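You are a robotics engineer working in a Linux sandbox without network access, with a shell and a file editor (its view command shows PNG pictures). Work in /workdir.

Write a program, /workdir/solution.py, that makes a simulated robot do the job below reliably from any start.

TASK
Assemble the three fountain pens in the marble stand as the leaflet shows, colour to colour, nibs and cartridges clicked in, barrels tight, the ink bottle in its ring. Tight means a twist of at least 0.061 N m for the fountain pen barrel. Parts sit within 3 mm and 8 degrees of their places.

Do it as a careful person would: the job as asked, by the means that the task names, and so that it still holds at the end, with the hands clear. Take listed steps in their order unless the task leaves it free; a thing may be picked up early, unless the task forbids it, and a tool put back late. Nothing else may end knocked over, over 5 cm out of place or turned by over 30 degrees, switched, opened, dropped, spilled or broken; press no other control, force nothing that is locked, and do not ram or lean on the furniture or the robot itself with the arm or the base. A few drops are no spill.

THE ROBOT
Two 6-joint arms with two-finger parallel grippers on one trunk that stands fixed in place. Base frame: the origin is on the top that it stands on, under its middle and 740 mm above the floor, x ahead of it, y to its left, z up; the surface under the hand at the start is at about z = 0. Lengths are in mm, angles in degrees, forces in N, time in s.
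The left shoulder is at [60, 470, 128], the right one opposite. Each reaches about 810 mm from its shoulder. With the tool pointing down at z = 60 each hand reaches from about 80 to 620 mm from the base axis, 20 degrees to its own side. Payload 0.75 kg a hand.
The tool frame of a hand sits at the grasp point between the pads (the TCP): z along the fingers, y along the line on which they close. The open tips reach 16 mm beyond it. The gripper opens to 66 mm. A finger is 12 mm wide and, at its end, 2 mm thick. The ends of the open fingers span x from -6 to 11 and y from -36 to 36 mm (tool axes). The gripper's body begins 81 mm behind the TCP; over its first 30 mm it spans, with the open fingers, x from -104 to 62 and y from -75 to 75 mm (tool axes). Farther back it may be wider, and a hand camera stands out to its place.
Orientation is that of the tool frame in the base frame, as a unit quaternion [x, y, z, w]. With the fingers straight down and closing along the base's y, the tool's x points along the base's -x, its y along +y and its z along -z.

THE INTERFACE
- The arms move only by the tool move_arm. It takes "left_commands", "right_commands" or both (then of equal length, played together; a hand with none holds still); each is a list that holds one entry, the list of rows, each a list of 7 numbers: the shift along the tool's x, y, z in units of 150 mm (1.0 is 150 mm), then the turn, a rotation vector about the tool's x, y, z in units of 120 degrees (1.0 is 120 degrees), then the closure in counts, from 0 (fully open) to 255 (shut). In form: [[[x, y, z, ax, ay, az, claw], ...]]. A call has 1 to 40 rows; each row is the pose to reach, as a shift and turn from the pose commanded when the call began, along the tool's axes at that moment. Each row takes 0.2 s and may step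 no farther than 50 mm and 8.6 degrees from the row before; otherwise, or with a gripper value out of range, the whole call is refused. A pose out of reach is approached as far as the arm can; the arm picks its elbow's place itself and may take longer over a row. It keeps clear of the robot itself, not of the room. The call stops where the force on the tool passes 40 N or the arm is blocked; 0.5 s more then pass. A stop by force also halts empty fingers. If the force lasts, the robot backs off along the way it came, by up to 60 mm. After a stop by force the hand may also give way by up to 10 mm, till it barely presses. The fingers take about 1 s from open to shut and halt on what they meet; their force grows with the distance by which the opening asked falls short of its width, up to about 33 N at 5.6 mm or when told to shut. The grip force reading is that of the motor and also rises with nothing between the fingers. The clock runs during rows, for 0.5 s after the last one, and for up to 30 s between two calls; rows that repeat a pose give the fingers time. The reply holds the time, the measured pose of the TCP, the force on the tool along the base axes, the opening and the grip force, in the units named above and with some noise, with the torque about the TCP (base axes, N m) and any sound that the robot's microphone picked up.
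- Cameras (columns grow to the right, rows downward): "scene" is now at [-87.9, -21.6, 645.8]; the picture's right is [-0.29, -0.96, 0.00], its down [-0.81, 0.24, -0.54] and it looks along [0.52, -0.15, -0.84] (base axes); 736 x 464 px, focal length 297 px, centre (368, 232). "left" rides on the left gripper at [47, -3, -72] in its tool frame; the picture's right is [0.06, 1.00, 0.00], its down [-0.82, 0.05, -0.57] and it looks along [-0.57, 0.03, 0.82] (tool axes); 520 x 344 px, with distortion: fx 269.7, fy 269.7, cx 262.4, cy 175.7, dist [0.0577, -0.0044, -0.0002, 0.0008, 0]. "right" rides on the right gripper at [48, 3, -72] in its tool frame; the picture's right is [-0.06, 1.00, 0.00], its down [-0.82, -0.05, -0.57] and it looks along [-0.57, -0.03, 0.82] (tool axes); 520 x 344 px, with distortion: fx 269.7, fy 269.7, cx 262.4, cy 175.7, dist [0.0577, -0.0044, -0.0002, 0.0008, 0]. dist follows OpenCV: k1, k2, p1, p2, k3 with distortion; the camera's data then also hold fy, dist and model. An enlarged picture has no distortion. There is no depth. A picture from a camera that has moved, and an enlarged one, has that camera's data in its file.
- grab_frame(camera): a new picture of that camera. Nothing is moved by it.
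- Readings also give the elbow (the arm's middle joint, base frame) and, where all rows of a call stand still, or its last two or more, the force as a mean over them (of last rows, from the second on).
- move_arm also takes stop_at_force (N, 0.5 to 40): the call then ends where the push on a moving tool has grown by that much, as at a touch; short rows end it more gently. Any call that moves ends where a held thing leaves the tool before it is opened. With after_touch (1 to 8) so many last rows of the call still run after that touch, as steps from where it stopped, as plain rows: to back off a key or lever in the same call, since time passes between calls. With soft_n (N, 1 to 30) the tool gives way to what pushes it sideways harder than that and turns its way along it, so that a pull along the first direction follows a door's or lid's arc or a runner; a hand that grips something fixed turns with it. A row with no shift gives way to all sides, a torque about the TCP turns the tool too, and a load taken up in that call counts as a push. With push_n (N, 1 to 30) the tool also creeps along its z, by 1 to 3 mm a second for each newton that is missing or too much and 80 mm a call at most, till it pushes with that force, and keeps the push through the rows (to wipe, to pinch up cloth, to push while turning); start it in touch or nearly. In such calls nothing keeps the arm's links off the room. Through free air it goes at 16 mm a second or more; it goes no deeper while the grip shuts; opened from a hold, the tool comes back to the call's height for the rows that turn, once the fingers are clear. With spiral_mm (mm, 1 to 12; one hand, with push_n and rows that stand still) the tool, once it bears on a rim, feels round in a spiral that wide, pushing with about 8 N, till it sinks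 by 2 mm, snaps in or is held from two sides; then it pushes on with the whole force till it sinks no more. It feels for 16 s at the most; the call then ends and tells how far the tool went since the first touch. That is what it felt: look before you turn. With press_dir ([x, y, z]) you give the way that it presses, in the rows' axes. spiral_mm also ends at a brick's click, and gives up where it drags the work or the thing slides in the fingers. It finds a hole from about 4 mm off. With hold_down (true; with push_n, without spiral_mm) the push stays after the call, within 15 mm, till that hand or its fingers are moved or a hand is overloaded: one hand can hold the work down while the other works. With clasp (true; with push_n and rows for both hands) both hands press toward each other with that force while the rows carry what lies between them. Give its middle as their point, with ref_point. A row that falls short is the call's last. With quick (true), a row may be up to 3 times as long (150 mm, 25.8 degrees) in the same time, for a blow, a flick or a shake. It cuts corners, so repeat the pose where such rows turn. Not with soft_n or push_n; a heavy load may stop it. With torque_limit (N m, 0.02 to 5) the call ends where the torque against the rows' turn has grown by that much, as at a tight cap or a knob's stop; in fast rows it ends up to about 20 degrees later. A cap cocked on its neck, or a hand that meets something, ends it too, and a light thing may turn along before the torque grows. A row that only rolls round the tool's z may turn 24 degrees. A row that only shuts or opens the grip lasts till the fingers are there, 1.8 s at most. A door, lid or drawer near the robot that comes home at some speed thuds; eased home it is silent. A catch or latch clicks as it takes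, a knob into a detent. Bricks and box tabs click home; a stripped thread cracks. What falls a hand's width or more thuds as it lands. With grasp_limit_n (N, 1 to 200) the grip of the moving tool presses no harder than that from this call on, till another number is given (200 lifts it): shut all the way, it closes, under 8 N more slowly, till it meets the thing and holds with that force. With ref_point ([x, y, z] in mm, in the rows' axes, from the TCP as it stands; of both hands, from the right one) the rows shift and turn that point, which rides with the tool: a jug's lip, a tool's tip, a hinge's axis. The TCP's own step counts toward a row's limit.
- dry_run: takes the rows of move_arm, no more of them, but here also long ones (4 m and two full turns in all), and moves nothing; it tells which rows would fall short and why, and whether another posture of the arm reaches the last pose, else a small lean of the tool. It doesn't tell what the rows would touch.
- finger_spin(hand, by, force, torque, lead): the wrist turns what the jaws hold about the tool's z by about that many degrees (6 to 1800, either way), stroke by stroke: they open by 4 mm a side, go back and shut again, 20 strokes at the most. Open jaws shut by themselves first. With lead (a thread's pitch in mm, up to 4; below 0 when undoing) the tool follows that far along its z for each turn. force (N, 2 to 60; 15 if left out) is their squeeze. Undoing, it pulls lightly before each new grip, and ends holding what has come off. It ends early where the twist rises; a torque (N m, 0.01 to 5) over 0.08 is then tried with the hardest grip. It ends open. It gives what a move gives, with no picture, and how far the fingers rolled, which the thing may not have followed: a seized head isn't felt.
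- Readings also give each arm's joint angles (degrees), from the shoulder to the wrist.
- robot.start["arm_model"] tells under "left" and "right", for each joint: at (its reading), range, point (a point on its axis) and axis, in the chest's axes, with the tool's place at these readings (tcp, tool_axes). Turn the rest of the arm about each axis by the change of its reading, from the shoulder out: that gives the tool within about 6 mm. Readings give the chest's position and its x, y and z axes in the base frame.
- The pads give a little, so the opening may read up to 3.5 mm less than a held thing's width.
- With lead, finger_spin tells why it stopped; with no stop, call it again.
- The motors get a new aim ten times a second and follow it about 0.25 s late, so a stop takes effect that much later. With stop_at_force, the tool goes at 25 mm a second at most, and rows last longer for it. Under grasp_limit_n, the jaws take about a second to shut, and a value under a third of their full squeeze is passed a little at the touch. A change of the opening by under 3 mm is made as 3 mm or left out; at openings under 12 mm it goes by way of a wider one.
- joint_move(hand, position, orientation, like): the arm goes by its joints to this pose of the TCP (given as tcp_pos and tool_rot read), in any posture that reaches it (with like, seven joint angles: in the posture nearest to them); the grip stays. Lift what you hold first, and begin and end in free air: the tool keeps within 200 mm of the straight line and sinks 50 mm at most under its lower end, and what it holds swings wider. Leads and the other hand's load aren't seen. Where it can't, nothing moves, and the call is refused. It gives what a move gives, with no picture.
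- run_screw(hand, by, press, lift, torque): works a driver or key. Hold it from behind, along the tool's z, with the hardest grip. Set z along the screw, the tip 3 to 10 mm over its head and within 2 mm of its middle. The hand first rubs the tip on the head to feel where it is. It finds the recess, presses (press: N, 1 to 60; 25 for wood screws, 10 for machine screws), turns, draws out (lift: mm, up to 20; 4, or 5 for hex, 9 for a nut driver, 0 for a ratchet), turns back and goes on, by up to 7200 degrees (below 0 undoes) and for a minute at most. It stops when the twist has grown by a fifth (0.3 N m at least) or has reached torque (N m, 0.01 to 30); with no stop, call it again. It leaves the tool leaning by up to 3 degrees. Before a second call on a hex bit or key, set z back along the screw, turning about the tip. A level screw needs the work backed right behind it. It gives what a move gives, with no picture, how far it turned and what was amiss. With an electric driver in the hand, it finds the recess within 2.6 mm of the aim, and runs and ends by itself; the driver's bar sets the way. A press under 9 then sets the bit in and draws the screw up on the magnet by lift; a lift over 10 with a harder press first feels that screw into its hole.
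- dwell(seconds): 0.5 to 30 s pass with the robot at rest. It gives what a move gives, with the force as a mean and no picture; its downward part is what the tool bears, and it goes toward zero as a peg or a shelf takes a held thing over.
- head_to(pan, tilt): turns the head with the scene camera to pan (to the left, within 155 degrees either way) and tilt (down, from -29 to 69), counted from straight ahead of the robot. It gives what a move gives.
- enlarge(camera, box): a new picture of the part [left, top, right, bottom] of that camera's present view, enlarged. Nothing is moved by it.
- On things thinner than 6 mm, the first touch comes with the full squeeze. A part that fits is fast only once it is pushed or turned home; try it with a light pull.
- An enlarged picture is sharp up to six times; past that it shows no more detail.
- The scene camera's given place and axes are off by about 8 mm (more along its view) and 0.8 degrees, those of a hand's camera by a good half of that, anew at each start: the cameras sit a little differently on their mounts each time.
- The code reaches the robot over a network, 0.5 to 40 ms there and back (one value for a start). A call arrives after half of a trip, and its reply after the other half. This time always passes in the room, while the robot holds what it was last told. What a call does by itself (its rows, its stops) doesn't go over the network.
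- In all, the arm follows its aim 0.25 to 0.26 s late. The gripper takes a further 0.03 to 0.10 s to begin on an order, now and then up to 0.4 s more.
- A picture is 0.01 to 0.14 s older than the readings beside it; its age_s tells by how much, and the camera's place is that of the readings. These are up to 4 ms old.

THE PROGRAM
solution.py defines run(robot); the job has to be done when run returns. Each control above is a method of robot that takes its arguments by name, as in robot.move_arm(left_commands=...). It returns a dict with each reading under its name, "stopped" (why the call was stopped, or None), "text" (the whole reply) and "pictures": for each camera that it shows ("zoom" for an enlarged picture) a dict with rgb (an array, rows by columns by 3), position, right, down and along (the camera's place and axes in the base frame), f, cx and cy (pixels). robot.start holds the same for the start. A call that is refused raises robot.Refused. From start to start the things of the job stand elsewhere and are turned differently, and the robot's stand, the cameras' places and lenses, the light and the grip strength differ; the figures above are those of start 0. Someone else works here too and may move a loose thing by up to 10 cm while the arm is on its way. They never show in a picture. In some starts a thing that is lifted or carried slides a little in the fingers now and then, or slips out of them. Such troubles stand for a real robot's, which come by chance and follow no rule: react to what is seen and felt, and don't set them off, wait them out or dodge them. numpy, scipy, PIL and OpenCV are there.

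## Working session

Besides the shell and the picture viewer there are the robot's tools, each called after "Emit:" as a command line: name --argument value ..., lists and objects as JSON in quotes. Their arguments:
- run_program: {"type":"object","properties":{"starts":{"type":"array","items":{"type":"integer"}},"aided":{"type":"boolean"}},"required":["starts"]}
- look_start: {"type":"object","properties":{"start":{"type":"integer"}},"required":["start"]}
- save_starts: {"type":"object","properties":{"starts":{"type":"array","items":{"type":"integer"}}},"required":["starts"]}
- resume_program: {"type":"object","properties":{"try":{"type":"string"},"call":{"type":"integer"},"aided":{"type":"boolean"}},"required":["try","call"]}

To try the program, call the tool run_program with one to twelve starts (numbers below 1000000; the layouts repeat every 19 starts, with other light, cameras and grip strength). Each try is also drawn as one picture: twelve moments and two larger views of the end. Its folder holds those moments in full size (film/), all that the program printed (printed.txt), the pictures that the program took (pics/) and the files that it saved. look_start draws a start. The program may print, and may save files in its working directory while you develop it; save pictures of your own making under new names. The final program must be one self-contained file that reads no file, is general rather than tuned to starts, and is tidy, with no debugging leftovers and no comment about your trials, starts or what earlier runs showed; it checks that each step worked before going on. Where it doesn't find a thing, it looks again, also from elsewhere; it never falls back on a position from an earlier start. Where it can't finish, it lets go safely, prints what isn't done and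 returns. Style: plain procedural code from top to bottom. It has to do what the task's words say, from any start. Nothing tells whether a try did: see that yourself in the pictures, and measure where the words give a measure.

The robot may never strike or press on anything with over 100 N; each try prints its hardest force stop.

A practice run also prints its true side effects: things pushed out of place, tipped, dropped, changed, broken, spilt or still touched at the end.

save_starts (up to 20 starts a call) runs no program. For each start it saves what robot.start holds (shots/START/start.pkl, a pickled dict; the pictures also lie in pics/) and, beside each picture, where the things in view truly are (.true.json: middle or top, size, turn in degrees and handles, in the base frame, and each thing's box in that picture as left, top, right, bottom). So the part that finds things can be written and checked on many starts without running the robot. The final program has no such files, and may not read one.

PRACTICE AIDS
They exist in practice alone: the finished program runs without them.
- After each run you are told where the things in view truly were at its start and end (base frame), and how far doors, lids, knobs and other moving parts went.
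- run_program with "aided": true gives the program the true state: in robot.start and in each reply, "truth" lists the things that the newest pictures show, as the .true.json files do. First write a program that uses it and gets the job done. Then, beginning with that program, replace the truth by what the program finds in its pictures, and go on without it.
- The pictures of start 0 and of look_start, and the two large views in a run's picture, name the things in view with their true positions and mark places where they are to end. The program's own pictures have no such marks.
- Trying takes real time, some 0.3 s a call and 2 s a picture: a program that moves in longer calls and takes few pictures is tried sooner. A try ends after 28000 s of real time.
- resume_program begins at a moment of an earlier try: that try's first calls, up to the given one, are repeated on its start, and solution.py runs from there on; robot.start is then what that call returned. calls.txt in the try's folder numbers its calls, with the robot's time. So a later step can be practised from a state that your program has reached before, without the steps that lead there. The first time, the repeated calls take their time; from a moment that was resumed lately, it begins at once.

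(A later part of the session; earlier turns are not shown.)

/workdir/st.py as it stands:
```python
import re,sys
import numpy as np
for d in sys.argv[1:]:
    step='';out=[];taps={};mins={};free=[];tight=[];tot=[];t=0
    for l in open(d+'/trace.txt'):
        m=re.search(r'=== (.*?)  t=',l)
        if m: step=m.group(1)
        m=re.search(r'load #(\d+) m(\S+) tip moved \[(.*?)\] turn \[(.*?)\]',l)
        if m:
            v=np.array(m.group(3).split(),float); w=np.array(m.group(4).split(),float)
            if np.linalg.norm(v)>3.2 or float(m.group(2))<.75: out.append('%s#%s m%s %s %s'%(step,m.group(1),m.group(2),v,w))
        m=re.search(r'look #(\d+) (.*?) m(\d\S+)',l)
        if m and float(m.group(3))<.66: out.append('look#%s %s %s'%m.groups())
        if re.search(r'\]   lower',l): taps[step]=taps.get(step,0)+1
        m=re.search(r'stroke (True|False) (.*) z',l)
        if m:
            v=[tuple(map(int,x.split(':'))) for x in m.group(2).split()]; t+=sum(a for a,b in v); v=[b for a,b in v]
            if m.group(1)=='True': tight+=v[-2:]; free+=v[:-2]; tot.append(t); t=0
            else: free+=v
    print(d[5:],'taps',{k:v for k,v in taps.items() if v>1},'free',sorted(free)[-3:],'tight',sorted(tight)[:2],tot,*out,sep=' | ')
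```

Emit:
run_program --starts '[20,21,22,23,24,25,26,27,28,29,30,31]' --aided true

```text
start 20: the program ran to its end; ended at 1388 s after 791 calls; force stops 0; side effects: none; picture: runs/027_start20/film.png
truly, at the start (base frame, mm): marble pen stand middle [294.0, -30.0, 24.0], turned -89.0 degrees; fountain pen cap middle [152.0, 173.0, 29.0], turned -117.0 degrees; fountain pen cap middle [168.0, -119.0, 29.0], turned -53.0 degrees; fountain pen cap middle [83.0, 0.0, 29.0], turned 92.0 degrees; ink bottle middle [430.0, -2.0, 27.0], turned -28.0 degrees; nib section middle [323.0, 185.0, 44.0], turned 80.0 degrees; ink cartridge middle [86.0, -274.0, 37.0], turned 85.0 degrees; fountain pen barrel middle [147.0, -235.0, 57.0], turned 85.0 degrees; nib section middle [339.0, 274.0, 44.0], turned 80.0 degrees; ink cartridge middle [90.0, -229.0, 37.0], turned 85.0 degrees; fountain pen barrel middle [143.0, -280.0, 57.0], turned 85.0 degrees; nib section middle [331.0, 229.0, 44.0], turned 80.0 degrees; ink cartridge middle [94.0, -185.0, 37.0], turned 85.0 degrees; fountain pen barrel middle [151.0, -190.0, 57.0], turned 85.0 degrees; letter block middle [313.0, 515.0, 21.0], turned -90.0 degrees; thumb nut middle [405.0, 540.0, 7.0], turned 90.0 degrees
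truly, at the end (base frame, mm): marble pen stand middle [294.0, -30.0, 24.0], turned -89.0 degrees; fountain pen cap middle [298.0, 50.0, 53.0], turned 149.0 degrees; fountain pen cap middle [299.0, -2.0, 53.0], turned -154.0 degrees; fountain pen cap middle [300.0, -54.0, 53.0], turned 27.0 degrees; ink bottle middle [296.0, -112.0, 51.0], turned -10.0 degrees; fountain pen barrel middle [298.0, 50.0, 131.0], turned -155.0 degrees; fountain pen barrel middle [299.0, -2.0, 131.0], turned 142.0 degrees; fountain pen barrel middle [300.0, -54.0, 131.0], turned 8.0 degrees; letter block middle [247.0, 465.0, 21.0], turned -90.0 degrees; letter block middle [247.0, 515.0, 21.0], turned -90.0 degrees; letter block middle [313.0, 515.0, 21.0], turned -90.0 degrees; blue type tray middle [280.0, 490.0, 6.0], turned -90.0 degrees; thumb nut middle [405.0, 540.0, 7.0], turned 90.0 degrees; nib holder middle [301.0, 235.0, 27.0], turned -100.0 degrees; header stamp block middle [265.0, 720.0, 32.0], turned -90.0 degrees; clamp frame middle [370.0, 720.0, 18.0], turned -90.0 degrees

start 21: the program ran to its end; ended at 1355 s after 800 calls; force stops 0; side effects: none; picture: runs/027_start21/film.png
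truly, at the start (base frame, mm): marble pen stand middle [157.0, -54.0, 24.0], turned -90.0 degrees; fountain pen cap middle [306.0, 256.0, 29.0], turned 126.0 degrees; fountain pen cap middle [262.0, 6.0, 29.0], turned 84.0 degrees; fountain pen cap middle [305.0, -33.0, 29.0], turned -174.0 degrees; ink bottle middle [342.0, -93.0, 27.0], turned -5.0 degrees; nib section middle [298.0, 91.0, 44.0], turned 84.0 degrees; ink cartridge middle [173.0, -345.0, 37.0], turned 113.0 degrees; fountain pen barrel middle [208.0, -282.0, 57.0], turned 113.0 degrees; nib section middle [308.0, 181.0, 44.0], turned 84.0 degrees; ink cartridge middle [156.0, -304.0, 37.0], turned 113.0 degrees; fountain pen barrel middle [225.0, -323.0, 57.0], turned 113.0 degrees; nib section middle [303.0, 136.0, 44.0], turned 84.0 degrees; ink cartridge middle [138.0, -262.0, 37.0], turned 113.0 degrees; fountain pen barrel middle [191.0, -240.0, 57.0], turned 113.0 degrees; letter block middle [313.0, 515.0, 21.0], turned -90.0 degrees; thumb nut middle [405.0, 540.0, 7.0], turned 90.0 degrees
truly, at the end (base frame, mm): marble pen stand middle [157.0, -53.0, 24.0], turned -90.0 degrees; fountain pen cap middle [163.0, 27.0, 53.0], turned 26.0 degrees; fountain pen cap middle [163.0, -26.0, 53.0], turned 27.0 degrees; fountain pen cap middle [163.0, -78.0, 53.0], turned 90.0 degrees; ink bottle middle [158.0, -135.0, 51.0], turned 100.0 degrees; fountain pen barrel middle [163.0, 27.0, 131.0], turned 19.0 degrees; fountain pen barrel middle [163.0, -26.0, 131.0], turned 20.0 degrees; fountain pen barrel middle [163.0, -78.0, 131.0], turned 22.0 degrees; letter block middle [247.0, 465.0, 21.0], turned -90.0 degrees; letter block middle [247.0, 515.0, 21.0], turned -90.0 degrees; letter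 block middle [313.0, 515.0, 21.0], turned -90.0 degrees; blue type tray middle [280.0, 490.0, 6.0], turned -90.0 degrees; cartridge holder middle [183.0, -292.0, 16.0], turned -67.0 degrees; thumb nut middle [405.0, 540.0, 7.0], turned 90.0 degrees; header stamp block middle [265.0, 720.0, 32.0], turned -90.0 degrees; clamp frame middle [370.0, 720.0, 18.0], turned -90.0 degrees

start 22: the program ran to its end; ended at 1339 s after 767 calls; force stops 0; side effects: none; picture: runs/027_start22/film.png
truly, at the start (base frame, mm): marble pen stand middle [317.0, -51.0, 24.0], turned 116.0 degrees; fountain pen cap middle [126.0, -17.0, 29.0], turned 93.0 degrees; fountain pen cap middle [107.0, -77.0, 29.0], turned -153.0 degrees; fountain pen cap middle [197.0, 18.0, 29.0], turned -129.0 degrees; ink bottle middle [363.0, -310.0, 27.0], turned 50.0 degrees; nib section middle [183.0, 155.0, 44.0], turned 96.0 degrees; ink cartridge middle [225.0, -310.0, 37.0], turned 90.0 degrees; fountain pen barrel middle [282.0, -265.0, 57.0], turned 90.0 degrees; nib section middle [174.0, 245.0, 44.0], turned 96.0 degrees; fountain pen barrel middle [282.0, -310.0, 57.0], turned 90.0 degrees; nib section middle [179.0, 200.0, 44.0], turned 96.0 degrees; fountain pen barrel middle [282.0, -220.0, 57.0], turned 90.0 degrees; letter block middle [313.0, 515.0, 21.0], turned -90.0 degrees; thumb nut middle [405.0, 540.0, 7.0], turned 90.0 degrees; blue type tray middle [280.0, 490.0, 6.0], turned -90.0 degrees; letter block middle [247.0, 465.0, 21.0], turned -90.0 degrees
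truly, at the end (base frame, mm): marble pen stand middle [317.0, -51.0, 24.0], turned 116.0 degrees; fountain pen cap middle [346.0, -126.0, 53.0], turned -125.0 degrees; fountain pen cap middle [324.0, -79.0, 53.0], turned -8.0 degrees; fountain pen cap middle [301.0, -32.0, 53.0], turned -8.0 degrees; ink bottle middle [281.0, 23.0, 51.0], turned -45.0 degrees; fountain pen barrel middle [346.0, -126.0, 131.0], turned -155.0 degrees; fountain pen barrel middle [324.0, -79.0, 131.0], turned -157.0 degrees; fountain pen barrel middle [301.0, -32.0, 131.0], turned 142.0 degrees; letter block middle [247.0, 465.0, 21.0], turned -90.0 degrees; letter block middle [247.0, 515.0, 21.0], turned -90.0 degrees; letter block middle [313.0, 515.0, 21.0], turned -90.0 degrees; blue type tray middle [280.0, 490.0, 6.0], turned -90.0 degrees; thumb nut middle [405.0, 540.0, 7.0], turned 90.0 degrees; cartridge holder middle [255.0, -265.0, 16.0], turned -90.0 degrees; header stamp block middle [265.0, 720.0, 32.0], turned -90.0 degrees; nib holder middle [149.0, 197.0, 27.0], turned -84.0 degrees

start 23: the program ran to its end; ended at 1333 s after 775 calls; force stops 0; side effects: none; picture: runs/027_start23/film.png
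truly, at the start (base frame, mm): marble pen stand middle [249.0, -50.0, 24.0], turned -76.0 degrees; fountain pen cap middle [420.0, 187.0, 29.0], turned 98.0 degrees; fountain pen cap middle [374.0, -113.0, 29.0], turned 140.0 degrees; fountain pen cap middle [327.0, 163.0, 29.0], turned -118.0 degrees; ink bottle middle [82.0, -39.0, 27.0], turned -5.0 degrees; nib section middle [184.0, 138.0, 44.0], turned 85.0 degrees; ink cartridge middle [266.0, -309.0, 37.0], turned 74.0 degrees; fountain pen barrel middle [333.0, -281.0, 57.0], turned 74.0 degrees; nib section middle [193.0, 228.0, 44.0], turned 85.0 degrees; ink cartridge middle [278.0, -265.0, 37.0], turned 74.0 degrees; fountain pen barrel middle [321.0, -324.0, 57.0], turned 74.0 degrees; nib section middle [188.0, 183.0, 44.0], turned 85.0 degrees; ink cartridge middle [290.0, -222.0, 37.0], turned 74.0 degrees; fountain pen barrel middle [345.0, -238.0, 57.0], turned 74.0 degrees; cartridge holder middle [307.0, -273.0, 16.0], turned -106.0 degrees; letter block middle [313.0, 515.0, 21.0], turned -90.0 degrees
truly, at the end (base frame, mm): marble pen stand middle [249.0, -50.0, 24.0], turned -76.0 degrees; fountain pen cap middle [236.0, 29.0, 53.0], turned -20.0 degrees; fountain pen cap middle [248.0, -22.0, 53.0], turned 99.0 degrees; fountain pen cap middle [261.0, -72.0, 53.0], turned 159.0 degrees; ink bottle middle [268.0, -129.0, 51.0], turned -21.0 degrees; fountain pen barrel middle [236.0, 29.0, 131.0], turned 23.0 degrees; fountain pen barrel middle [248.0, -22.0, 131.0], turned -7.0 degrees; fountain pen barrel middle [261.0, -72.0, 131.0], turned -6.0 degrees; letter block middle [247.0, 465.0, 21.0], turned -90.0 degrees; letter block middle [247.0, 515.0, 21.0], turned -90.0 degrees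; letter block middle [313.0, 515.0, 21.0], turned -90.0 degrees; blue type tray middle [280.0, 490.0, 6.0], turned -90.0 degrees; thumb nut middle [405.0, 540.0, 7.0], turned 90.0 degrees; cartridge holder middle [307.0, -273.0, 16.0], turned -106.0 degrees; header stamp block middle [265.0, 720.0, 32.0], turned -90.0 degrees; nib holder middle [159.0, 187.0, 27.0], turned -95.0 degrees

start 24: the program ran to its end; ended at 1349 s after 760 calls; force stops 0; side effects: none; picture: runs/027_start24/film.png
truly, at the start (base frame, mm): marble pen stand middle [302.0, -43.0, 24.0], turned 148.0 degrees; fountain pen cap middle [107.0, -26.0, 29.0], turned -50.0 degrees; fountain pen cap middle [131.0, 69.0, 29.0], turned 30.0 degrees; fountain pen cap middle [387.0, 142.0, 29.0], turned -58.0 degrees; ink bottle middle [318.0, -198.0, 27.0], turned 5.0 degrees; nib section middle [283.0, 127.0, 44.0], turned 96.0 degrees; ink cartridge middle [141.0, -322.0, 37.0], turned 98.0 degrees; fountain pen barrel middle [191.0, -269.0, 57.0], turned 98.0 degrees; nib section middle [273.0, 216.0, 44.0], turned 96.0 degrees; ink cartridge middle [135.0, -278.0, 37.0], turned 98.0 degrees; fountain pen barrel middle [198.0, -314.0, 57.0], turned 98.0 degrees; nib section middle [278.0, 171.0, 44.0], turned 96.0 degrees; ink cartridge middle [128.0, -233.0, 37.0], turned 98.0 degrees; fountain pen barrel middle [184.0, -225.0, 57.0], turned 98.0 degrees; letter block middle [313.0, 515.0, 21.0], turned -90.0 degrees; thumb nut middle [405.0, 540.0, 7.0], turned 90.0 degrees
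truly, at the end (base frame, mm): marble pen stand middle [302.0, -43.0, 24.0], turned 148.0 degrees; fountain pen cap middle [367.0, -90.0, 53.0], turned 83.0 degrees; fountain pen cap middle [323.0, -63.0, 53.0], turned 147.0 degrees; fountain pen cap middle [279.0, -36.0, 53.0], turned -95.0 degrees; ink bottle middle [232.0, 0.0, 51.0], turned -131.0 degrees; fountain pen barrel middle [367.0, -90.0, 131.0], turned -121.0 degrees; fountain pen barrel middle [323.0, -63.0, 131.0], turned -115.0 degrees; fountain pen barrel middle [279.0, -36.0, 131.0], turned 64.0 degrees; letter block middle [247.0, 465.0, 21.0], turned -90.0 degrees; letter block middle [247.0, 515.0, 21.0], turned -90.0 degrees; letter block middle [313.0, 515.0, 21.0], turned -90.0 degrees; blue type tray middle [280.0, 490.0, 6.0], turned -90.0 degrees; thumb nut middle [405.0, 540.0, 7.0], turned 90.0 degrees; cartridge holder middle [164.0, -274.0, 16.0], turned -81.0 degrees; header stamp block middle [265.0, 720.0, 32.0], turned -90.0 degrees; clamp frame middle [370.0, 720.0, 18.0], turned -90.0 degrees

start 25: the program ran to its end; ended at 1372 s after 775 calls; force stops 0; side effects: none; picture: runs/027_start25/film.png
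truly, at the start (base frame, mm): marble pen stand middle [320.0, -11.0, 24.0], turned 26.0 degrees; fountain pen cap middle [93.0, -14.0, 29.0], turned 170.0 degrees; fountain pen cap middle [167.0, 142.0, 29.0], turned 51.0 degrees; fountain pen cap middle [104.0, 174.0, 29.0], turned 157.0 degrees; ink bottle middle [216.0, -159.0, 27.0], turned -53.0 degrees; nib section middle [363.0, 172.0, 44.0], turned 70.0 degrees; fountain pen barrel middle [272.0, -305.0, 57.0], turned 100.0 degrees; nib section middle [393.0, 257.0, 44.0], turned 70.0 degrees; fountain pen barrel middle [280.0, -349.0, 57.0], turned 100.0 degrees; nib section middle [378.0, 214.0, 44.0], turned 70.0 degrees; fountain pen barrel middle [265.0, -261.0, 57.0], turned 100.0 degrees; cartridge holder middle [246.0, -310.0, 16.0], turned -80.0 degrees; nib holder middle [350.0, 224.0, 27.0], turned -110.0 degrees; fountain pen leaflet middle [572.0, 29.0, 133.0], turned -89.0 degrees
truly, at the end (base frame, mm): marble pen stand middle [320.0, -11.0, 24.0], turned 26.0 degrees; fountain pen cap middle [246.0, -41.0, 53.0], turned -157.0 degrees; fountain pen cap middle [292.0, -18.0, 53.0], turned 86.0 degrees; fountain pen cap middle [339.0, 5.0, 53.0], turned 141.0 degrees; ink bottle middle [393.0, 25.0, 51.0], turned -117.0 degrees; fountain pen barrel middle [246.0, -41.0, 131.0], turned 123.0 degrees; fountain pen barrel middle [292.0, -18.0, 131.0], turned -54.0 degrees; fountain pen barrel middle [339.0, 5.0, 131.0], turned 46.0 degrees; letter block middle [247.0, 465.0, 21.0], turned -90.0 degrees; letter block middle [247.0, 515.0, 21.0], turned -90.0 degrees; letter block middle [313.0, 515.0, 21.0], turned -90.0 degrees; blue type tray middle [280.0, 490.0, 6.0], turned -90.0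 degrees; cartridge holder middle [246.0, -310.0, 16.0], turned -80.0 degrees; thumb nut middle [405.0, 540.0, 7.0], turned 90.0 degrees; header stamp block middle [265.0, 720.0, 32.0], turned -90.0 degrees; nib holder middle [350.0, 224.0, 27.0], turned -110.0 degrees

start 26: the program ran to its end; ended at 1313 s after 787 calls; force stops 0; side effects: none; picture: runs/027_start26/film.png
truly, at the start (base frame, mm): marble pen stand middle [250.0, 0.0, 24.0], turned -100.0 degrees; fountain pen cap middle [361.0, 302.0, 29.0], turned -108.0 degrees; fountain pen cap middle [338.0, 5.0, 29.0], turned -27.0 degrees; fountain pen cap middle [349.0, 174.0, 29.0], turned -178.0 degrees; ink bottle middle [364.0, -107.0, 27.0], turned -169.0 degrees; nib section middle [254.0, 198.0, 44.0], turned 74.0 degrees; ink cartridge middle [241.0, -276.0, 37.0], turned 84.0 degrees; fountain pen barrel middle [302.0, -238.0, 57.0], turned 84.0 degrees; nib section middle [278.0, 284.0, 44.0], turned 74.0 degrees; ink cartridge middle [245.0, -231.0, 37.0], turned 84.0 degrees; fountain pen barrel middle [297.0, -282.0, 57.0], turned 84.0 degrees; nib section middle [266.0, 241.0, 44.0], turned 74.0 degrees; ink cartridge middle [250.0, -187.0, 37.0], turned 84.0 degrees; fountain pen barrel middle [307.0, -193.0, 57.0], turned 84.0 degrees; cartridge holder middle [275.0, -235.0, 16.0], turned -96.0 degrees; nib holder middle [237.0, 249.0, 27.0], turned -106.0 degrees
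truly, at the end (base frame, mm): marble pen stand middle [250.0, 0.0, 24.0], turned -100.0 degrees; fountain pen cap middle [269.0, 78.0, 53.0], turned 136.0 degrees; fountain pen cap middle [260.0, 27.0, 53.0], turned -165.0 degrees; fountain pen cap middle [252.0, -25.0, 53.0], turned 79.0 degrees; ink bottle middle [236.0, -80.0, 51.0], turned -163.0 degrees; nib section middle [269.0, 78.0, 72.0], turned -30.0 degrees; fountain pen barrel middle [269.0, 78.0, 131.0], turned 115.0 degrees; fountain pen barrel middle [261.0, 27.0, 131.0], turned 40.0 degrees; fountain pen barrel middle [252.0, -25.0, 131.0], turned 13.0 degrees; letter block middle [247.0, 515.0, 21.0], turned -90.0 degrees; letter block middle [247.0, 565.0, 21.0], turned -90.0 degrees; letter block middle [313.0, 565.0, 21.0], turned -90.0 degrees; blue type tray middle [280.0, 540.0, 6.0], turned -90.0 degrees; nib holder middle [237.0, 249.0, 27.0], turned -106.0 degrees; thumb nut middle [405.0, 590.0, 7.0], turned 90.0 degrees; cartridge holder middle [275.0, -235.0, 16.0], turned -96.0 degrees

start 27: the program ran to its end; ended at 1368 s after 780 calls; force stops 0; side effects: none; picture: runs/027_start27/film.png
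truly, at the start (base frame, mm): marble pen stand middle [200.0, 41.0, 24.0], turned -175.0 degrees; fountain pen cap middle [156.0, -115.0, 29.0], turned 96.0 degrees; fountain pen cap middle [330.0, 142.0, 29.0], turned 47.0 degrees; fountain pen cap middle [254.0, -96.0, 29.0], turned 135.0 degrees; ink bottle middle [384.0, -103.0, 27.0], turned 16.0 degrees; nib section middle [257.0, 152.0, 44.0], turned 99.0 degrees; ink cartridge middle [328.0, -289.0, 37.0], turned 125.0 degrees; fountain pen barrel middle [348.0, -220.0, 57.0], turned 125.0 degrees; nib section middle [243.0, 241.0, 44.0], turned 99.0 degrees; ink cartridge middle [302.0, -253.0, 37.0], turned 125.0 degrees; fountain pen barrel middle [374.0, -257.0, 57.0], turned 125.0 degrees; nib section middle [250.0, 196.0, 44.0], turned 99.0 degrees; ink cartridge middle [276.0, -216.0, 37.0], turned 125.0 degrees; fountain pen barrel middle [322.0, -183.0, 57.0], turned 125.0 degrees; nib holder middle [221.0, 192.0, 27.0], turned -81.0 degrees; cartridge holder middle [326.0, -235.0, 16.0], turned -55.0 degrees
truly, at the end (base frame, mm): marble pen stand middle [200.0, 41.0, 24.0], turned -175.0 degrees; fountain pen cap middle [228.0, 38.0, 53.0], turned -115.0 degrees; fountain pen cap middle [176.0, 33.0, 53.0], turned -60.0 degrees; ink bottle middle [119.0, 34.0, 51.0], turned 36.0 degrees; nib section middle [280.0, 41.0, 72.0], turned -21.0 degrees; fountain pen barrel middle [280.0, 41.0, 131.0], turned 81.0 degrees; fountain pen barrel middle [228.0, 38.0, 131.0], turned 146.0 degrees; nib section middle [176.0, 33.0, 72.0], turned -82.0 degrees; ink cartridge middle [176.0, 33.0, 111.0], turned -54.0 degrees; fountain pen barrel middle [176.0, 33.0, 131.0], turned -10.0 degrees;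 letter block middle [247.0, 465.0, 21.0], turned -90.0 degrees; letter block middle [247.0, 515.0, 21.0], turned -90.0 degrees; letter block middle [313.0, 515.0, 21.0], turned -90.0 degrees; blue type tray middle [280.0, 490.0, 6.0], turned -90.0 degrees; thumb nut middle [405.0, 540.0, 7.0], turned 90.0 degrees; nib holder middle [221.0, 192.0, 27.0], turned -81.0 degrees

start 28: the program ran to its end; ended at 1343 s after 791 calls; force stops 0; side effects: none; picture: runs/027_start28/film.png
truly, at the start (base frame, mm): marble pen stand middle [308.0, -1.0, 24.0], turned -179.0 degrees; fountain pen cap middle [416.0, 278.0, 29.0], turned 144.0 degrees; fountain pen cap middle [394.0, -100.0, 29.0], turned -80.0 degrees; fountain pen cap middle [366.0, 73.0, 29.0], turned -4.0 degrees; ink bottle middle [129.0, -71.0, 27.0], turned 171.0 degrees; nib section middle [189.0, 159.0, 44.0], turned 110.0 degrees; ink cartridge middle [282.0, -235.0, 37.0], turned 106.0 degrees; fountain pen barrel middle [324.0, -177.0, 57.0], turned 106.0 degrees; nib section middle [159.0, 243.0, 44.0], turned 110.0 degrees; ink cartridge middle [269.0, -192.0, 37.0], turned 106.0 degrees; fountain pen barrel middle [336.0, -220.0, 57.0], turned 106.0 degrees; nib section middle [174.0, 201.0, 44.0], turned 110.0 degrees; ink cartridge middle [257.0, -149.0, 37.0], turned 106.0 degrees; fountain pen barrel middle [312.0, -133.0, 57.0], turned 106.0 degrees; cartridge holder middle [298.0, -184.0, 16.0], turned -74.0 degrees; nib holder middle [146.0, 191.0, 27.0], turned -70.0 degrees
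truly, at the end (base frame, mm): marble pen stand middle [308.0, -1.0, 24.0], turned -179.0 degrees; fountain pen cap middle [388.0, -5.0, 53.0], turned -4.0 degrees; fountain pen cap middle [336.0, -6.0, 53.0], turned -123.0 degrees; fountain pen cap middle [284.0, -7.0, 53.0], turned -179.0 degrees; ink bottle middle [226.0, -2.0, 51.0], turned 38.0 degrees; fountain pen barrel middle [388.0, -5.0, 131.0], turned 72.0 degrees; fountain pen barrel middle [336.0, -6.0, 131.0], turned 118.0 degrees; fountain pen barrel middle [284.0, -7.0, 131.0], turned -42.0 degrees; letter block middle [247.0, 465.0, 21.0], turned -90.0 degrees; letter block middle [247.0, 515.0, 21.0], turned -90.0 degrees; letter block middle [313.0, 515.0, 21.0], turned -90.0 degrees; blue type tray middle [280.0, 490.0, 6.0], turned -90.0 degrees; thumb nut middle [405.0, 540.0, 7.0], turned 90.0 degrees; header stamp block middle [265.0, 720.0, 32.0], turned -90.0 degrees; nib holder middle [146.0, 191.0, 27.0], turned -70.0 degrees; clamp frame middle [370.0, 720.0, 18.0], turned -90.0 degrees

start 29: the program ran to its end; ended at 1379 s after 794 calls; force stops 0; side effects: none; picture: runs/027_start29/film.png
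truly, at the start (base frame, mm): marble pen stand middle [310.0, -4.0, 24.0], turned -2.0 degrees; fountain pen cap middle [347.0, 164.0, 29.0], turned 56.0 degrees; fountain pen cap middle [176.0, -79.0, 29.0], turned -22.0 degrees; fountain pen cap middle [251.0, -132.0, 29.0], turned 53.0 degrees; ink bottle middle [311.0, -398.0, 27.0], turned 84.0 degrees; nib section middle [227.0, 165.0, 44.0], turned 76.0 degrees; ink cartridge middle [332.0, -214.0, 37.0], turned 76.0 degrees; fountain pen barrel middle [398.0, -184.0, 57.0], turned 76.0 degrees; nib section middle [249.0, 252.0, 44.0], turned 76.0 degrees; ink cartridge middle [343.0, -170.0, 37.0], turned 76.0 degrees; fountain pen barrel middle [387.0, -228.0, 57.0], turned 76.0 degrees; nib section middle [238.0, 209.0, 44.0], turned 76.0 degrees; ink cartridge middle [353.0, -127.0, 37.0], turned 76.0 degrees; fountain pen barrel middle [409.0, -140.0, 57.0], turned 76.0 degrees; fountain pen leaflet middle [583.0, -43.0, 133.0], turned -81.0 degrees; nib holder middle [209.0, 216.0, 27.0], turned -104.0 degrees
truly, at the end (base frame, mm): marble pen stand middle [310.0, -4.0, 24.0], turned -2.0 degrees; fountain pen cap middle [230.0, 5.0, 53.0], turned 114.0 degrees; fountain pen cap middle [334.0, 1.0, 53.0], turned -7.0 degrees; ink bottle middle [392.0, -7.0, 51.0], turned -83.0 degrees; fountain pen barrel middle [230.0, 5.0, 131.0], turned -33.0 degrees; fountain pen barrel middle [282.0, 3.0, 131.0], turned -14.0 degrees; nib section middle [334.0, 1.0, 72.0], turned -141.0 degrees; ink cartridge middle [334.0, 1.0, 111.0], turned 70.0 degrees; fountain pen barrel middle [334.0, 1.0, 131.0], turned 100.0 degrees; letter block middle [247.0, 465.0, 21.0], turned -90.0 degrees; letter block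 middle [247.0, 515.0, 21.0], turned -90.0 degrees; letter block middle [313.0, 515.0, 21.0], turned -90.0 degrees; blue type tray middle [280.0, 490.0, 6.0], turned -90.0 degrees; thumb nut middle [405.0, 540.0, 7.0], turned 90.0 degrees; header stamp block middle [265.0, 720.0, 32.0], turned -90.0 degrees; nib holder middle [209.0, 216.0, 27.0], turned -104.0 degrees
blue barrel: the right arm stopped: stopped in row 5 (right hand): the held thing left the tool; the commanded pose is now the measured one

start 30: the program ran to its end; ended at 1331 s after 772 calls; force stops 0; side effects: none; picture: runs/027_start30/film.png
truly, at the start (base frame, mm): marble pen stand middle [256.0, -27.0, 24.0], turned 174.0 degrees; fountain pen cap middle [220.0, -150.0, 29.0], turned -180.0 degrees; fountain pen cap middle [65.0, 97.0, 29.0], turned -160.0 degrees; fountain pen cap middle [368.0, -133.0, 29.0], turned -156.0 degrees; ink bottle middle [366.0, 149.0, 27.0], turned 146.0 degrees; nib section middle [245.0, 92.0, 44.0], turned 70.0 degrees; fountain pen barrel middle [270.0, -365.0, 57.0], turned 80.0 degrees; nib section middle [275.0, 177.0, 44.0], turned 70.0 degrees; fountain pen barrel middle [262.0, -409.0, 57.0], turned 80.0 degrees; nib section middle [260.0, 135.0, 44.0], turned 70.0 degrees; fountain pen barrel middle [278.0, -321.0, 57.0], turned 80.0 degrees; thumb nut middle [405.0, 490.0, 7.0], turned 90.0 degrees; letter block middle [313.0, 465.0, 21.0], turned -90.0 degrees; blue type tray middle [280.0, 440.0, 6.0], turned -90.0 degrees; letter block middle [247.0, 465.0, 21.0], turned -90.0 degrees; letter block middle [247.0, 415.0, 21.0], turned -90.0 degrees
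truly, at the end (base frame, mm): marble pen stand middle [256.0, -27.0, 24.0], turned 174.0 degrees; fountain pen cap middle [231.0, -31.0, 53.0], turned 51.0 degrees; ink bottle middle [174.0, -20.0, 51.0], turned 110.0 degrees; fountain pen barrel middle [335.0, -41.0, 131.0], turned -122.0 degrees; fountain pen barrel middle [283.0, -36.0, 131.0], turned -80.0 degrees; fountain pen barrel middle [231.0, -31.0, 131.0], turned -110.0 degrees; letter block middle [247.0, 465.0, 21.0], turned -90.0 degrees; letter block middle [247.0, 415.0, 21.0], turned -90.0 degrees; letter block middle [313.0, 465.0, 21.0], turned -90.0 degrees; blue type tray middle [280.0, 440.0, 6.0], turned -90.0 degrees; cartridge holder middle [243.0, -360.0, 16.0], turned -100.0 degrees; thumb nut middle [405.0, 490.0, 7.0], turned 90.0 degrees; header stamp block middle [265.0, 670.0, 32.0], turned -90.0 degrees; clamp frame middle [370.0, 670.0, 18.0], turned -90.0 degrees; frame rest middle [370.0, 670.0, 7.0], turned -90.0 degrees

start 31: the program ran to its end; ended at 1279 s after 770 calls; force stops 0; side effects: none; picture: runs/027_start31/film.png
truly, at the start (base frame, mm): marble pen stand middle [286.0, -131.0, 24.0], turned 0.0 degrees; fountain pen cap middle [417.0, 45.0, 29.0], turned -170.0 degrees; fountain pen cap middle [362.0, 246.0, 29.0], turned -23.0 degrees; fountain pen cap middle [302.0, -25.0, 29.0], turned -165.0 degrees; ink bottle middle [334.0, 78.0, 27.0], turned -155.0 degrees; nib section middle [231.0, 67.0, 44.0], turned 88.0 degrees; ink cartridge middle [124.0, -306.0, 37.0], turned 60.0 degrees; fountain pen barrel middle [196.0, -295.0, 57.0], turned 60.0 degrees; nib section middle [235.0, 156.0, 44.0], turned 88.0 degrees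; fountain pen barrel middle [173.0, -334.0, 57.0], turned 60.0 degrees; nib section middle [233.0, 112.0, 44.0], turned 88.0 degrees; fountain pen barrel middle [218.0, -256.0, 57.0], turned 60.0 degrees; letter block middle [313.0, 515.0, 21.0], turned -90.0 degrees; thumb nut middle [405.0, 540.0, 7.0], turned 90.0 degrees; blue type tray middle [280.0, 490.0, 6.0], turned -90.0 degrees; letter block middle [247.0, 465.0, 21.0], turned -90.0 degrees
truly, at the end (base frame, mm): marble pen stand middle [286.0, -131.0, 24.0], turned 0.0 degrees; fountain pen cap middle [206.0, -125.0, 53.0], turned 175.0 degrees; fountain pen cap middle [258.0, -125.0, 53.0], turned -5.0 degrees; fountain pen cap middle [310.0, -125.0, 53.0], turned 175.0 degrees; ink bottle middle [368.0, -131.0, 51.0], turned -49.0 degrees; fountain pen barrel middle [206.0, -125.0, 131.0], turned 102.0 degrees; fountain pen barrel middle [258.0, -125.0, 131.0], turned -154.0 degrees; fountain pen barrel middle [310.0, -125.0, 131.0], turned 56.0 degrees; letter block middle [247.0, 465.0, 21.0], turned -90.0 degrees; letter block middle [247.0, 515.0, 21.0], turned -90.0 degrees; letter block middle [313.0, 515.0, 21.0], turned -90.0 degrees; blue type tray middle [280.0, 490.0, 6.0], turned -90.0 degrees; thumb nut middle [405.0, 540.0, 7.0], turned 90.0 degrees; cartridge holder middle [172.0, -283.0, 16.0], turned -120.0 degrees; header stamp block middle [265.0, 720.0, 32.0], turned -90.0 degrees; clamp frame middle [370.0, 720.0, 18.0], turned -90.0 degrees
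```

```bash
cd /workdir; python3 st.py runs/027_start* | cut -c1-330; grep -n -B12 -A25 "left the tool" runs/027_start29/trace.txt | cut -c1-200 | head -60; grep -h "travel tried" runs/027_*/trace.txt
```

```text
027_start20 | taps | {'yellow cartridge': 2, 'blue barrel': 2} | free | [81, 88, 102] | tight | [145, 152] | [1125, 1125, 1125]
027_start21 | taps | {'red barrel': 2, 'blue barrel': 5} | free | [86, 86, 102] | tight | [168, 173] | [1125, 1125, 1125]
027_start22 | taps | {'yellow barrel': 2} | free | [78, 78, 83] | tight | [154, 155] | [1125, 1125, 1125] | yellow barrel#74 m0.73 [-0.7 -0.4 -1.7] [ 0.3 -0.1 -0.1]
027_start23 | taps | {'red barrel': 3} | free | [80, 82, 88] | tight | [161, 191] | [1125, 1125, 1125]
027_start24 | taps | {} | free | [85, 88, 94] | tight | [131, 179] | [1125, 1125, 1125]
027_start25 | taps | {} | free | [106, 121, 123] | tight | [144, 174] | [1125, 1125, 1170]
027_start26 | taps | {'red barrel': 2, 'blue barrel': 3} | free | [97, 113, 116] | tight | [134, 139] | [1125, 1125, 1125]
027_start27 | taps | {'blue barrel': 2} | free | [73, 75, 84] | tight | [147, 186] | [1125, 1125, 1125]
027_start28 | taps | {} | free | [67, 77, 81] | tight | [139, 159] | [1170, 1140, 1125]
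027_start29 | taps | {} | free | [79, 81, 105] | tight | [112, 118] | [1125, 1205, 1140]
027_start30 | taps | {'red barrel': 2} | free | [74, 75, 77] | tight | [174, 181] | [1125, 1125, 1125] | look#39 red cartridge 0.51
027_start31 | taps | {'red barrel': 3} | free | [80, 82, 82] | tight | [137, 199] | [1125, 1125, 1125]
168-[530]   look #64 blue cap m0.78 moved [0.5 0.9 0. ] lean [0.1 0.3] yaw 0.1 est-true [-8.8 -0.5  0. ] tilt 0
169-[531]   load #65 m0.90 tip moved [-0.6  0.6  0.1] turn [-0.7  0.1 -0. ] est-true [-9.2  0.5 -0.9] tilt 1
170-[549]   creep left 5.9: 0.4,-0.4,1 0.7,-0.0,0 0.9,-0.4,-1 -0.2,0.2,2 -1.9,0.5,1 -1.9,-0.1,-1 -1.0,0.0,0 2.8,-1.6,0 0.9,0.7,0 -0.1,1.0,-0 -1.1,0.7,4 -0.1,0.6,-0 -0.0,-0.8,-1 0.3,0.3,-1 0.6,0.3,0 0.
171-[549]   lower [-2.9  0.8  2.9  0.5  0.7  0.1] F [ 4.7  8.7 13.5] w 14.2 g 32
172-[553]   look #66 blue barrel m0.85 moved [-0.4 -1.9  0.3] lean [-0.   0.3] yaw 0.3 est-true [-9.1 -0.2 -0.1] tilt 0
173-[553]   choose_stroke ('right', 0, np.int64(300))
174-[557]   look #67 blue barrel m0.83 moved [ 0.1 -0.4 -0.4] lean [ 0.2 -0.1] yaw 0.0 est-true [-9.1 -0.5 -0.5] tilt 0
175-[561]   look #68 blue barrel m0.85 moved [0.2 0.1 0.2] lean [ 0.3 -0. ] yaw 0.1 est-true [-8.9 -0.4 -0.3] tilt 0
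176-[567]   creep left -2.1: 0.5,-0.2,-2 0.5,-0.8,2 0.9,0.2,1 -0.4,0.5,-3 -1.8,0.8,2
177-[576]   stroke False 40:56 40:81 40:62 40:48 40:35 40:56 40:33 25:30 z 157.1 F [1.7 4.7 2.5] w 14.5 g 23
178-[589]   stroke False 40:19 40:75 40:65 40:56 40:72 40:57 40:27 25:52 z 157.1 F [ -7.6 -14.5  -5.2] w 14.5 g 24
179-[602]   stroke False 40:52 40:31 40:40 40:46 40:52 40:39 40:62 25:48 z 157.9 F [0.6 3.4 7. ] w 14.5 g 27
180:[614]    STOP: stopped in row 5 (right hand): the held thing left the tool; the commanded pose is now the [240.5, 467.3, 326.1] [277.0, 3.0, 155.9]
181:[614] PRINT blue barrel: the right arm stopped: stopped in row 5 (right hand): the held thing left the tool; the commanded pose is now the measured one
182-[618]   choose_stroke ('right', 0, np.int64(300))
183-[622]   look #69 blue barrel m0.83 moved [ 0.3  0.1 -3.1] lean [-0.1 -0.3] yaw 0.0 est-true [-8.6 -0.1 -0.4] tilt 0
184-[626]   look #70 blue barrel m0.85 moved [ 0.1 -0.  -0.4] lean [0.4 0.1] yaw 0.1 est-true [-8.7 -0.4 -0.8] tilt 0
185-[632]   creep left -1.8: -0.1,0.7,-3 -0.4,-0.1,-0 -0.2,0.2,3 -0.2,0.1,0 -0.4,-0.2,2
186-[635]   stroke True 40:59 40:39 40:46 40:37 40:105 40:19 40:112 10:162 z 155.4 F [ 1.1  0.6 -7.6] w 14.2 g 22
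187-[639]   look #71 blue barrel m0.84 moved [ 0.3 -0.5  0.8] lean [ 0.4 -0.4] yaw 0.0 est-true [-8.5 -0.5 -0.1] tilt 0
188-[639] saved yellow_barrel
189-[639] assemble === yellow barrel  t=1082 real 1091
190-[639]   choose_grasp 1.0 right around 0 tilt -15
191-[644]   look #72 yellow barrel m0.96 moved [-3.1  0.4  1.1] lean [-1.2 -0.1] yaw 0.1 est-true [-7.4  1.4  0.6] tilt 0
192-[644]   choose_grasp 1.0 right around 0 tilt -15
193-[648]   look #73 yellow barrel m0.93 moved [-0.   0.  -0.7] lean [-1.1 -0.1] yaw 0.1 est-true [-7.4  1.4 -0.1] tilt 0
194-[654]   creep left 0.8: 0.8,-0.9,-1 -0.1,-0.1,0 0.1,-0.6,-0 0.2,0.4,-2 0.1,1.0,-1
195-[658]   look #74 yellow cap m0.77 moved [-0.6 -0.1 -0.3] lean [-0.3 -0.4] yaw -0.0 est-true [-8.5  0.4 -0.3] tilt 0
196-[659]   load #75 m0.90 tip moved [ 0.6  0.4 -0.1] turn [-0.4  0.4  0.2] est-true [-9.  -0.4 -1. ] tilt 2
197-[677]   creep left 5.6: -0.2,0.2,-2 0.0,0.3,1 0.2,0.4,1 -0.1,0.0,-2 -0.3,-0.5,1 0.3,0.2,1 0.3,0.4,1 0.1,0.4,-1 0.2,-0.9,-2 0.3,-1.2,-2 0.9,-0.1,-1 -0.5,-0.6,0 -0.3,0.9,3 -0.4,0.6,-1 -0.8,0.4,-0 -1
198-[677]   lower [ 4.1  1.1  2.6  0.4 -1.2 -0.2] F [ 4.8 10.9 14.5] w 14.2 g 33
199-[681]   look #76 yellow barrel m0.89 moved [-2.6 -1.5  0.2] lean [-0.8 -0.4] yaw 0.1 est-true [-9.5 -0.1 -0.5] tilt 0
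200-[681]   choose_stroke ('right', -16, np.int64(145))
201-[684]   look #77 yellow barrel m0.85 moved [-0.1 -0.2  0.1] lean [-0.  -0.6] yaw 0.0 est-true [-9.6  0.1 -0.4] tilt 0
202-[688]   look #78 yellow barrel m0.88 moved [ 0.7 -0.7  0.7] lean [ 0.2 -0.9] yaw 0.0 est-true [-9.  -0.4  0.3] tilt 0
203-[694]   creep left 2.8: -0.2,0.1,1 0.5,-0.5,-1 0.1,0.2,2 -0.7,0.5,-2 -2.0,0.4,-2
204-[699]   stroke False 40:-4 40:38 40:9 30:29 z 158.0 F [ -6.8 -17.6   0.3] w 14.5 g 24
205-[707]   stroke False 40:0 40:22 40:40 30:16 z 158.4 F [ -7.9 -17.3  -0.8] w 14.5 g 24
206-[715]   stroke False 40:35 40:28 40:0 30:14 z 157.3 F [ -6.8 -17.4  -3.7] w 14.5 g 24
[26]   travel tried 26 to [321.9 -28.2 131.3]
[324]   travel tried 50 to [263.1  37.1 162.3]
[345]   travel tried 17 to [  68.2 -232.4  109. ]
[534]   travel tried 17 to [ 133.  -276.6  130.7]
[550]   travel tried 50 to [254.5 -19.4 211.5]
[759]   travel tried 50 to [397.3 -30.8  99.5]
[774]   travel tried 50 to [ 255.1 -132.2  106.5]
[298]   travel tried 50 to [ 186.3 -349.   107.7]
[314]   travel tried 50 to [152.1   8.8 161.2]
[333]   travel tried 50 to [ 138.7 -280.2  102.5]
[348]   travel tried 50 to [149.9 -18.8 162.4]
[782]   travel tried 50 to [ 143.5 -150.7  105.6]
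[799]   travel tried 14 to [ 230. -470.  330.]
[307]   travel tried 50 to [ 203.1 -296.7  107.7]
[323]   travel tried 50 to [ 331.4 -121.3  161.8]
[342]   travel tried 50 to [ 216.6 -264.3  109. ]
[632]   travel tried 19 to [296.4 -44.6 212.5]
[749]   travel tried 50 to [262.6  51.9 104.5]
[766]   travel tried 16 to [ 230. -470.  330.]
[758]   travel tried 16 to [ 252.9 -147.3  106.4]
[304]   travel tried 50 to [ 142.7 -313.4  106.2]
[320]   travel tried 50 to [ 389.  -105.7  160.4]
[340]   travel tried 17 to [ 123.1 -278.9  107.7]
[356]   travel tried 50 to [318.4 -72.9 162.3]
[742]   travel tried 50 to [227.1  18.4 104.5]
[119]   travel tried 26 to [357.7 -15.3 118.3]
[302]   travel tried 25 to [ 227.3 -374.1  107.7]
[318]   travel tried 50 to [245.5 -46.3 162.8]
[353]   travel tried 50 to [274.2 -21.9 162.4]
[758]   travel tried 26 to [374.2  44.9 105.3]
[534]   travel tried 18 to [239.1  40.9 210.7]
[763]   travel tried 28 to [ 79.3  49.6 104.5]
[777]   travel tried 17 to [366.2 -27.7 104.4]
[131]   travel tried 16 to [ 359.7 -139.6   93.6]
[755]   travel tried 20 to [148.2  -6.8 104.9]
[315]   travel tried 50 to [ 190.7 -116.4  160.6]
[415]   travel tried 50 to [217.2 -96.1 211.3]
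[541]   travel tried 50 to [ 268.5 -105.7  210.6]
[647]   travel tried 18 to [ 323.5 -104.7  210.4]
```

```bash
cd /workdir; cat lg.py; python3 lg.py runs/027_start29 right 604 637 | cut -c1-200; grep stroke runs/027_start29/trace.txt | cut -c1-140; grep stroke runs/027_start25/trace.txt | cut -c1-140
```

```text
import pickle,sys
L=pickle.load(open(sys.argv[1]+'/log.pkl','rb')); h=sys.argv[2]
for i in range(int(sys.argv[3])-1,min(len(L),int(sys.argv[4]))):
    r=L[i]['r']; ex=[l for l in r['text'].split('\n') if l.startswith(('heard','stopped'))]
    if h+'_width' in r: print(i+1, L[i]['name'], r['clock'], r[h+'_tcp_pos'], r[h+'_tool_rot'],'F',r[h+'_force'], r[h+'_width'], r[h+'_grasp_force'], len(L[i]['args'].get(h+'_commands',[[]])[0]),*ex)
    else: print(i+1,L[i]['name'])
604 move_arm 1018.7 [283.8, 0.4, 153.3] [-0.676, 0.737, -0.006, -0.012] F [-5.8, -13.8, -4.8] 27.4 0.1 35
605 move_arm 1024.7 [284.2, 0.4, 154.1] [0.94, 0.341, -0.01, 0.01] F [0.2, -0.2, 1.1] 27.4 0.1 27
606 move_arm 1025.5 [284.4, -0.2, 153.4] [0.939, 0.344, -0.009, 0.012] F [8.8, 18.2, 3.7] 27.4 0.1 1
607 move_arm 1026.6 [284.5, -0.2, 154.0] [0.939, 0.344, -0.007, 0.01] F [3.2, 5.4, 0.8] 14.5 23.6 1
608 move_arm 1029.0 [284.5, -0.2, 154.4] [0.999, 0.047, -0.005, 0.012] F [2.0, 3.8, -0.2] 14.5 23.5 9
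609 move_arm 1031.3 [284.0, 0.2, 154.7] [0.954, -0.298, 0.0, 0.012] F [-2.0, -2.8, 0.6] 14.5 23.2 9
610 move_arm 1033.7 [283.7, -1.8, 154.6] [0.794, -0.607, 0.003, 0.013] F [-3.6, -7.0, -0.6] 14.5 23.1 9
611 move_arm 1036.0 [283.6, 0.9, 153.0] [-0.539, 0.842, -0.008, -0.01] F [6.6, 15.3, 9.2] 14.5 23.2 9
612 move_arm 1038.6 [282.9, 0.4, 153.7] [-0.222, 0.975, -0.01, -0.006] F [3.3, 6.9, -0.3] 14.5 22.9 9
613 move_arm 1041.6 [281.4, 2.0, 154.1] [0.128, 0.992, -0.009, -0.004] F [8.7, 20.5, 3.4] 10.9 22.0 9
614 move_arm 1043.5 [277.0, 3.0, 155.9] [0.272, 0.962, -0.011, -0.001] F [-6.4, -11.9, -4.9] 0.0 0.2 9 stopped in row 5 (right hand): the held thing left the tool; the commanded pose is now the measur
615 move_arm 1044.2 [276.9, 3.1, 156.0] [0.272, 0.962, -0.011, -0.001] F [-4.7, -10.9, -5.3] 0.0 0.1 1
616 move_arm 1045.8 [275.8, 3.2, 156.6] [0.27, 0.963, -0.013, -0.002] F [-4.2, -9.4, -2.7] 30.0 0.1 1
617 move_arm 1048.0 [280.0, 3.0, 197.8] [0.272, 0.962, -0.011, -0.001] F [-8.5, -19.1, -7.7] 30.0 0.1 8
618 joint_move 1048.7 [279.7, 3.3, 198.9] [0.272, 0.962, -0.011, -0.002] F [-1.8, -5.1, -3.5] 30.0 0.0 0
619 move_arm 1050.8 [279.4, 2.7, 200.4] [0.27, 0.963, -0.011, -0.002] F [-2.0, -5.2, -1.5] 51.2 0.1 1
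620 move_arm 1057.7 [280.4, 1.2, 211.1] [0.916, -0.401, 0.001, 0.007] F [-3.7, -9.1, -3.4] 51.2 0.0 31
621 move_arm 1061.8 [282.2, 0.6, 211.9] [0.939, 0.343, -0.004, 0.007] F [-1.6, -1.7, 1.1] 51.2 0.0 18
622 enlarge
623 move_arm 1063.2 [282.3, 0.7, 211.8] [0.939, 0.344, -0.004, 0.007] F [-2.6, -4.8, -1.6] 33.7 0.1 1
624 move_arm 1064.8 [284.0, 1.2, 195.2] [0.939, 0.343, -0.004, 0.009] F [11.4, 23.6, 7.2] 33.7 0.1 5
625 move_arm 1066.1 [284.3, 1.8, 178.2] [0.94, 0.342, -0.003, 0.009] F [10.6, 22.5, 5.9] 33.7 0.1 4
626 enlarge
627 move_arm 1067.5 [283.6, -0.9, 169.0] [0.939, 0.343, -0.008, 0.009] F [10.2, 21.5, 4.3] 33.7 0.1 3
628 move_arm 1068.7 [284.0, -0.4, 168.2] [0.939, 0.343, -0.007, 0.008] F [-1.6, -5.0, 1.3] 33.7 0.0 3
629 move_arm 1070.2 [284.3, 0.4, 162.9] [0.939, 0.343, -0.009, 0.009] F [1.6, 1.8, 4.2] 33.7 0.1 5
630 move_arm 1071.6 [284.0, 0.0, 156.9] [0.939, 0.343, -0.01, 0.01] F [2.4, 6.2, 4.3] 33.7 0.0 4
631 move_arm 1072.3 [284.0, 0.1, 156.7] [0.939, 0.343, -0.01, 0.01] F [-2.2, -2.8, 1.2] 33.7 0.1 1
632 move_arm 1073.5 [284.2, 0.4, 151.9] [0.939, 0.343, -0.01, 0.012] F [3.1, 6.3, 4.0] 33.7 0.1 3
633 move_arm 1074.8 [284.0, 0.5, 150.2] [0.939, 0.343, -0.01, 0.012] F [-3.1, -7.0, 0.2] 14.5 23.1 1
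634 move_arm 1077.2 [285.3, -0.6, 153.1] [0.999, 0.05, -0.005, 0.013] F [11.4, 23.0, 2.6] 14.5 22.2 9
635 move_arm 1078.3 [285.6, -0.7, 153.4] [0.999, -0.037, -0.004, 0.013] F [1.1, 0.6, -7.6] 14.2 21.7 3
636 move_arm 1079.7 [285.1, -1.7, 153.5] [0.999, -0.036, -0.005, 0.015] F [-4.9, -11.1, -4.4] 27.1 0.1 1
637 move_arm 1080.4 [284.9, -1.9, 153.2] [0.999, -0.036, -0.005, 0.016] F [7.0, 13.8, 3.7] 27.1 0.0 1
[448]   choose_stroke ('right', 0, np.int64(300))
[471]   stroke False 40:59 40:28 40:43 40:32 40:67 40:45 40:57 25:64 z 158.9 F [ -3.9 -10.5   0.2] w 14.5 g 24
[484]   stroke False 40:60 40:43 40:53 40:57 40:42 40:12 40:41 25:50 z 157.9 F [-2.5 -6.4  1.8] w 14.5 g 26
[497]   stroke False 40:47 40:31 40:40 40:54 40:39 40:79 40:40 25:55 z 158.5 F [2.3 4.4 7.1] w 13.9 g 26
[508]   stroke True 40:51 40:53 40:20 40:30 40:178 10:156 z 156.2 F [-1.5 -3.8 -1.8] w 14.5 g 24
[553]   choose_stroke ('right', 0, np.int64(300))
[576]   stroke False 40:56 40:81 40:62 40:48 40:35 40:56 40:33 25:30 z 157.1 F [1.7 4.7 2.5] w 14.5 g 23
[589]   stroke False 40:19 40:75 40:65 40:56 40:72 40:57 40:27 25:52 z 157.1 F [ -7.6 -14.5  -5.2] w 14.5 g 24
[602]   stroke False 40:52 40:31 40:40 40:46 40:52 40:39 40:62 25:48 z 157.9 F [0.6 3.4 7. ] w 14.5 g 27
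[618]   choose_stroke ('right', 0, np.int64(300))
[635]   stroke True 40:59 40:39 40:46 40:37 40:105 40:19 40:112 10:162 z 155.4 F [ 1.1  0.6 -7.6] w 14.2 g 22
[681]   choose_stroke ('right', -16, np.int64(145))
[699]   stroke False 40:-4 40:38 40:9 30:29 z 158.0 F [ -6.8 -17.6   0.3] w 14.5 g 24
[707]   stroke False 40:0 40:22 40:40 30:16 z 158.4 F [ -7.9 -17.3  -0.8] w 14.5 g 24
[715]   stroke False 40:35 40:28 40:0 30:14 z 157.3 F [ -6.8 -17.4  -3.7] w 14.5 g 24
[723]   stroke False 40:52 40:48 40:42 30:58 z 157.2 F [ -7.1 -16.8  -0.9] w 14.5 g 24
[731]   stroke False 40:47 40:39 40:45 30:72 z 157.9 F [ -8.1 -17.5  -1. ] w 14.5 g 24
[739]   stroke False 40:18 40:11 40:16 30:38 z 159.1 F [ -6.5 -15.7  -0.1] w 13.9 g 24
[747]   stroke False 40:40 40:53 40:18 30:67 z 156.6 F [ -6.6 -17.4   0.7] w 14.5 g 27
[754]   stroke True 40:48 40:118 10:158 z 157.3 F [-3.9 -6.9  0. ] w 14.5 g 26
[445]   choose_stroke ('right', 0, np.int64(300))
[467]   stroke False 40:50 40:54 40:57 40:51 40:69 40:65 40:49 25:6 z 158.6 F [-2.8 -8.6 -3.2] w 14.3 g 27
[480]   stroke False 40:33 40:20 40:41 40:49 40:54 40:60 40:62 25:53 z 158.6 F [0.7 2.7 0.2] w 14.3 g 26
[493]   stroke False 40:1 40:44 40:28 40:49 40:26 40:6 40:13 25:62 z 157.3 F [-1.4 -3.   1.1] w 14.3 g 26
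[504]   stroke True 40:17 40:33 40:36 40:17 40:174 10:144 z 157.4 F [ 3.5  7.  -0.2] w 14.3 g 24
[550]   choose_stroke ('right', 0, np.int64(300))
[572]   stroke False 40:27 40:36 40:58 40:29 40:53 40:36 40:42 25:31 z 159.6 F [ 5.5 12.5  4.8] w 14.3 g 23
[585]   stroke False 40:31 40:31 40:11 40:54 40:29 40:54 40:69 25:31 z 160.2 F [0.4 0.8 1.2] w 13.6 g 24
[598]   stroke False 40:60 40:14 40:62 40:40 40:38 40:27 40:20 25:49 z 159.8 F [ 6.3 12.4 10.4] w 14.0 g 26
[609]   stroke True 40:41 40:20 40:26 40:48 40:186 10:184 z 157.4 F [-0.4 -0.6  0.7] w 14.3 g 24
[654]   choose_stroke ('right', -16, np.int64(135))
[672]   stroke False 40:0 40:19 40:33 20:69 z 158.3 F [ -7.1 -17.    0. ] w 14.3 g 24
[680]   stroke False 40:44 40:9 40:70 20:106 z 158.3 F [ -8.1 -17.    1. ] w 14.3 g 26
[688]   stroke False 40:58 40:32 40:68 20:88 z 157.7 F [ -7.1 -17.3  -0.3] w 14.3 g 24
[696]   stroke False 40:83 40:77 40:81 20:86 z 157.3 F [ -7.6 -16.1  -2.8] w 14.3 g 26
[704]   stroke False 40:23 40:26 40:59 20:86 z 157.0 F [ -6.8 -16.6  -4.8] w 14.3 g 24
[712]   stroke False 40:37 40:63 40:64 20:93 z 157.2 F [ -7.2 -16.8  -0.3] w 14.3 g 23
[720]   stroke False 40:41 40:75 40:58 20:123 z 156.1 F [ -6.8 -17.   -5.3] w 14.3 g 24
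[728]   stroke False 40:40 40:62 40:96 20:121 z 155.9 F [ -4.2 -10.1   0.6] w 14.3 g 24
[734]   stroke True 40:199 10:243 z 156.2 F [10.8 14.6  2.6] w 14.3 g 27
```

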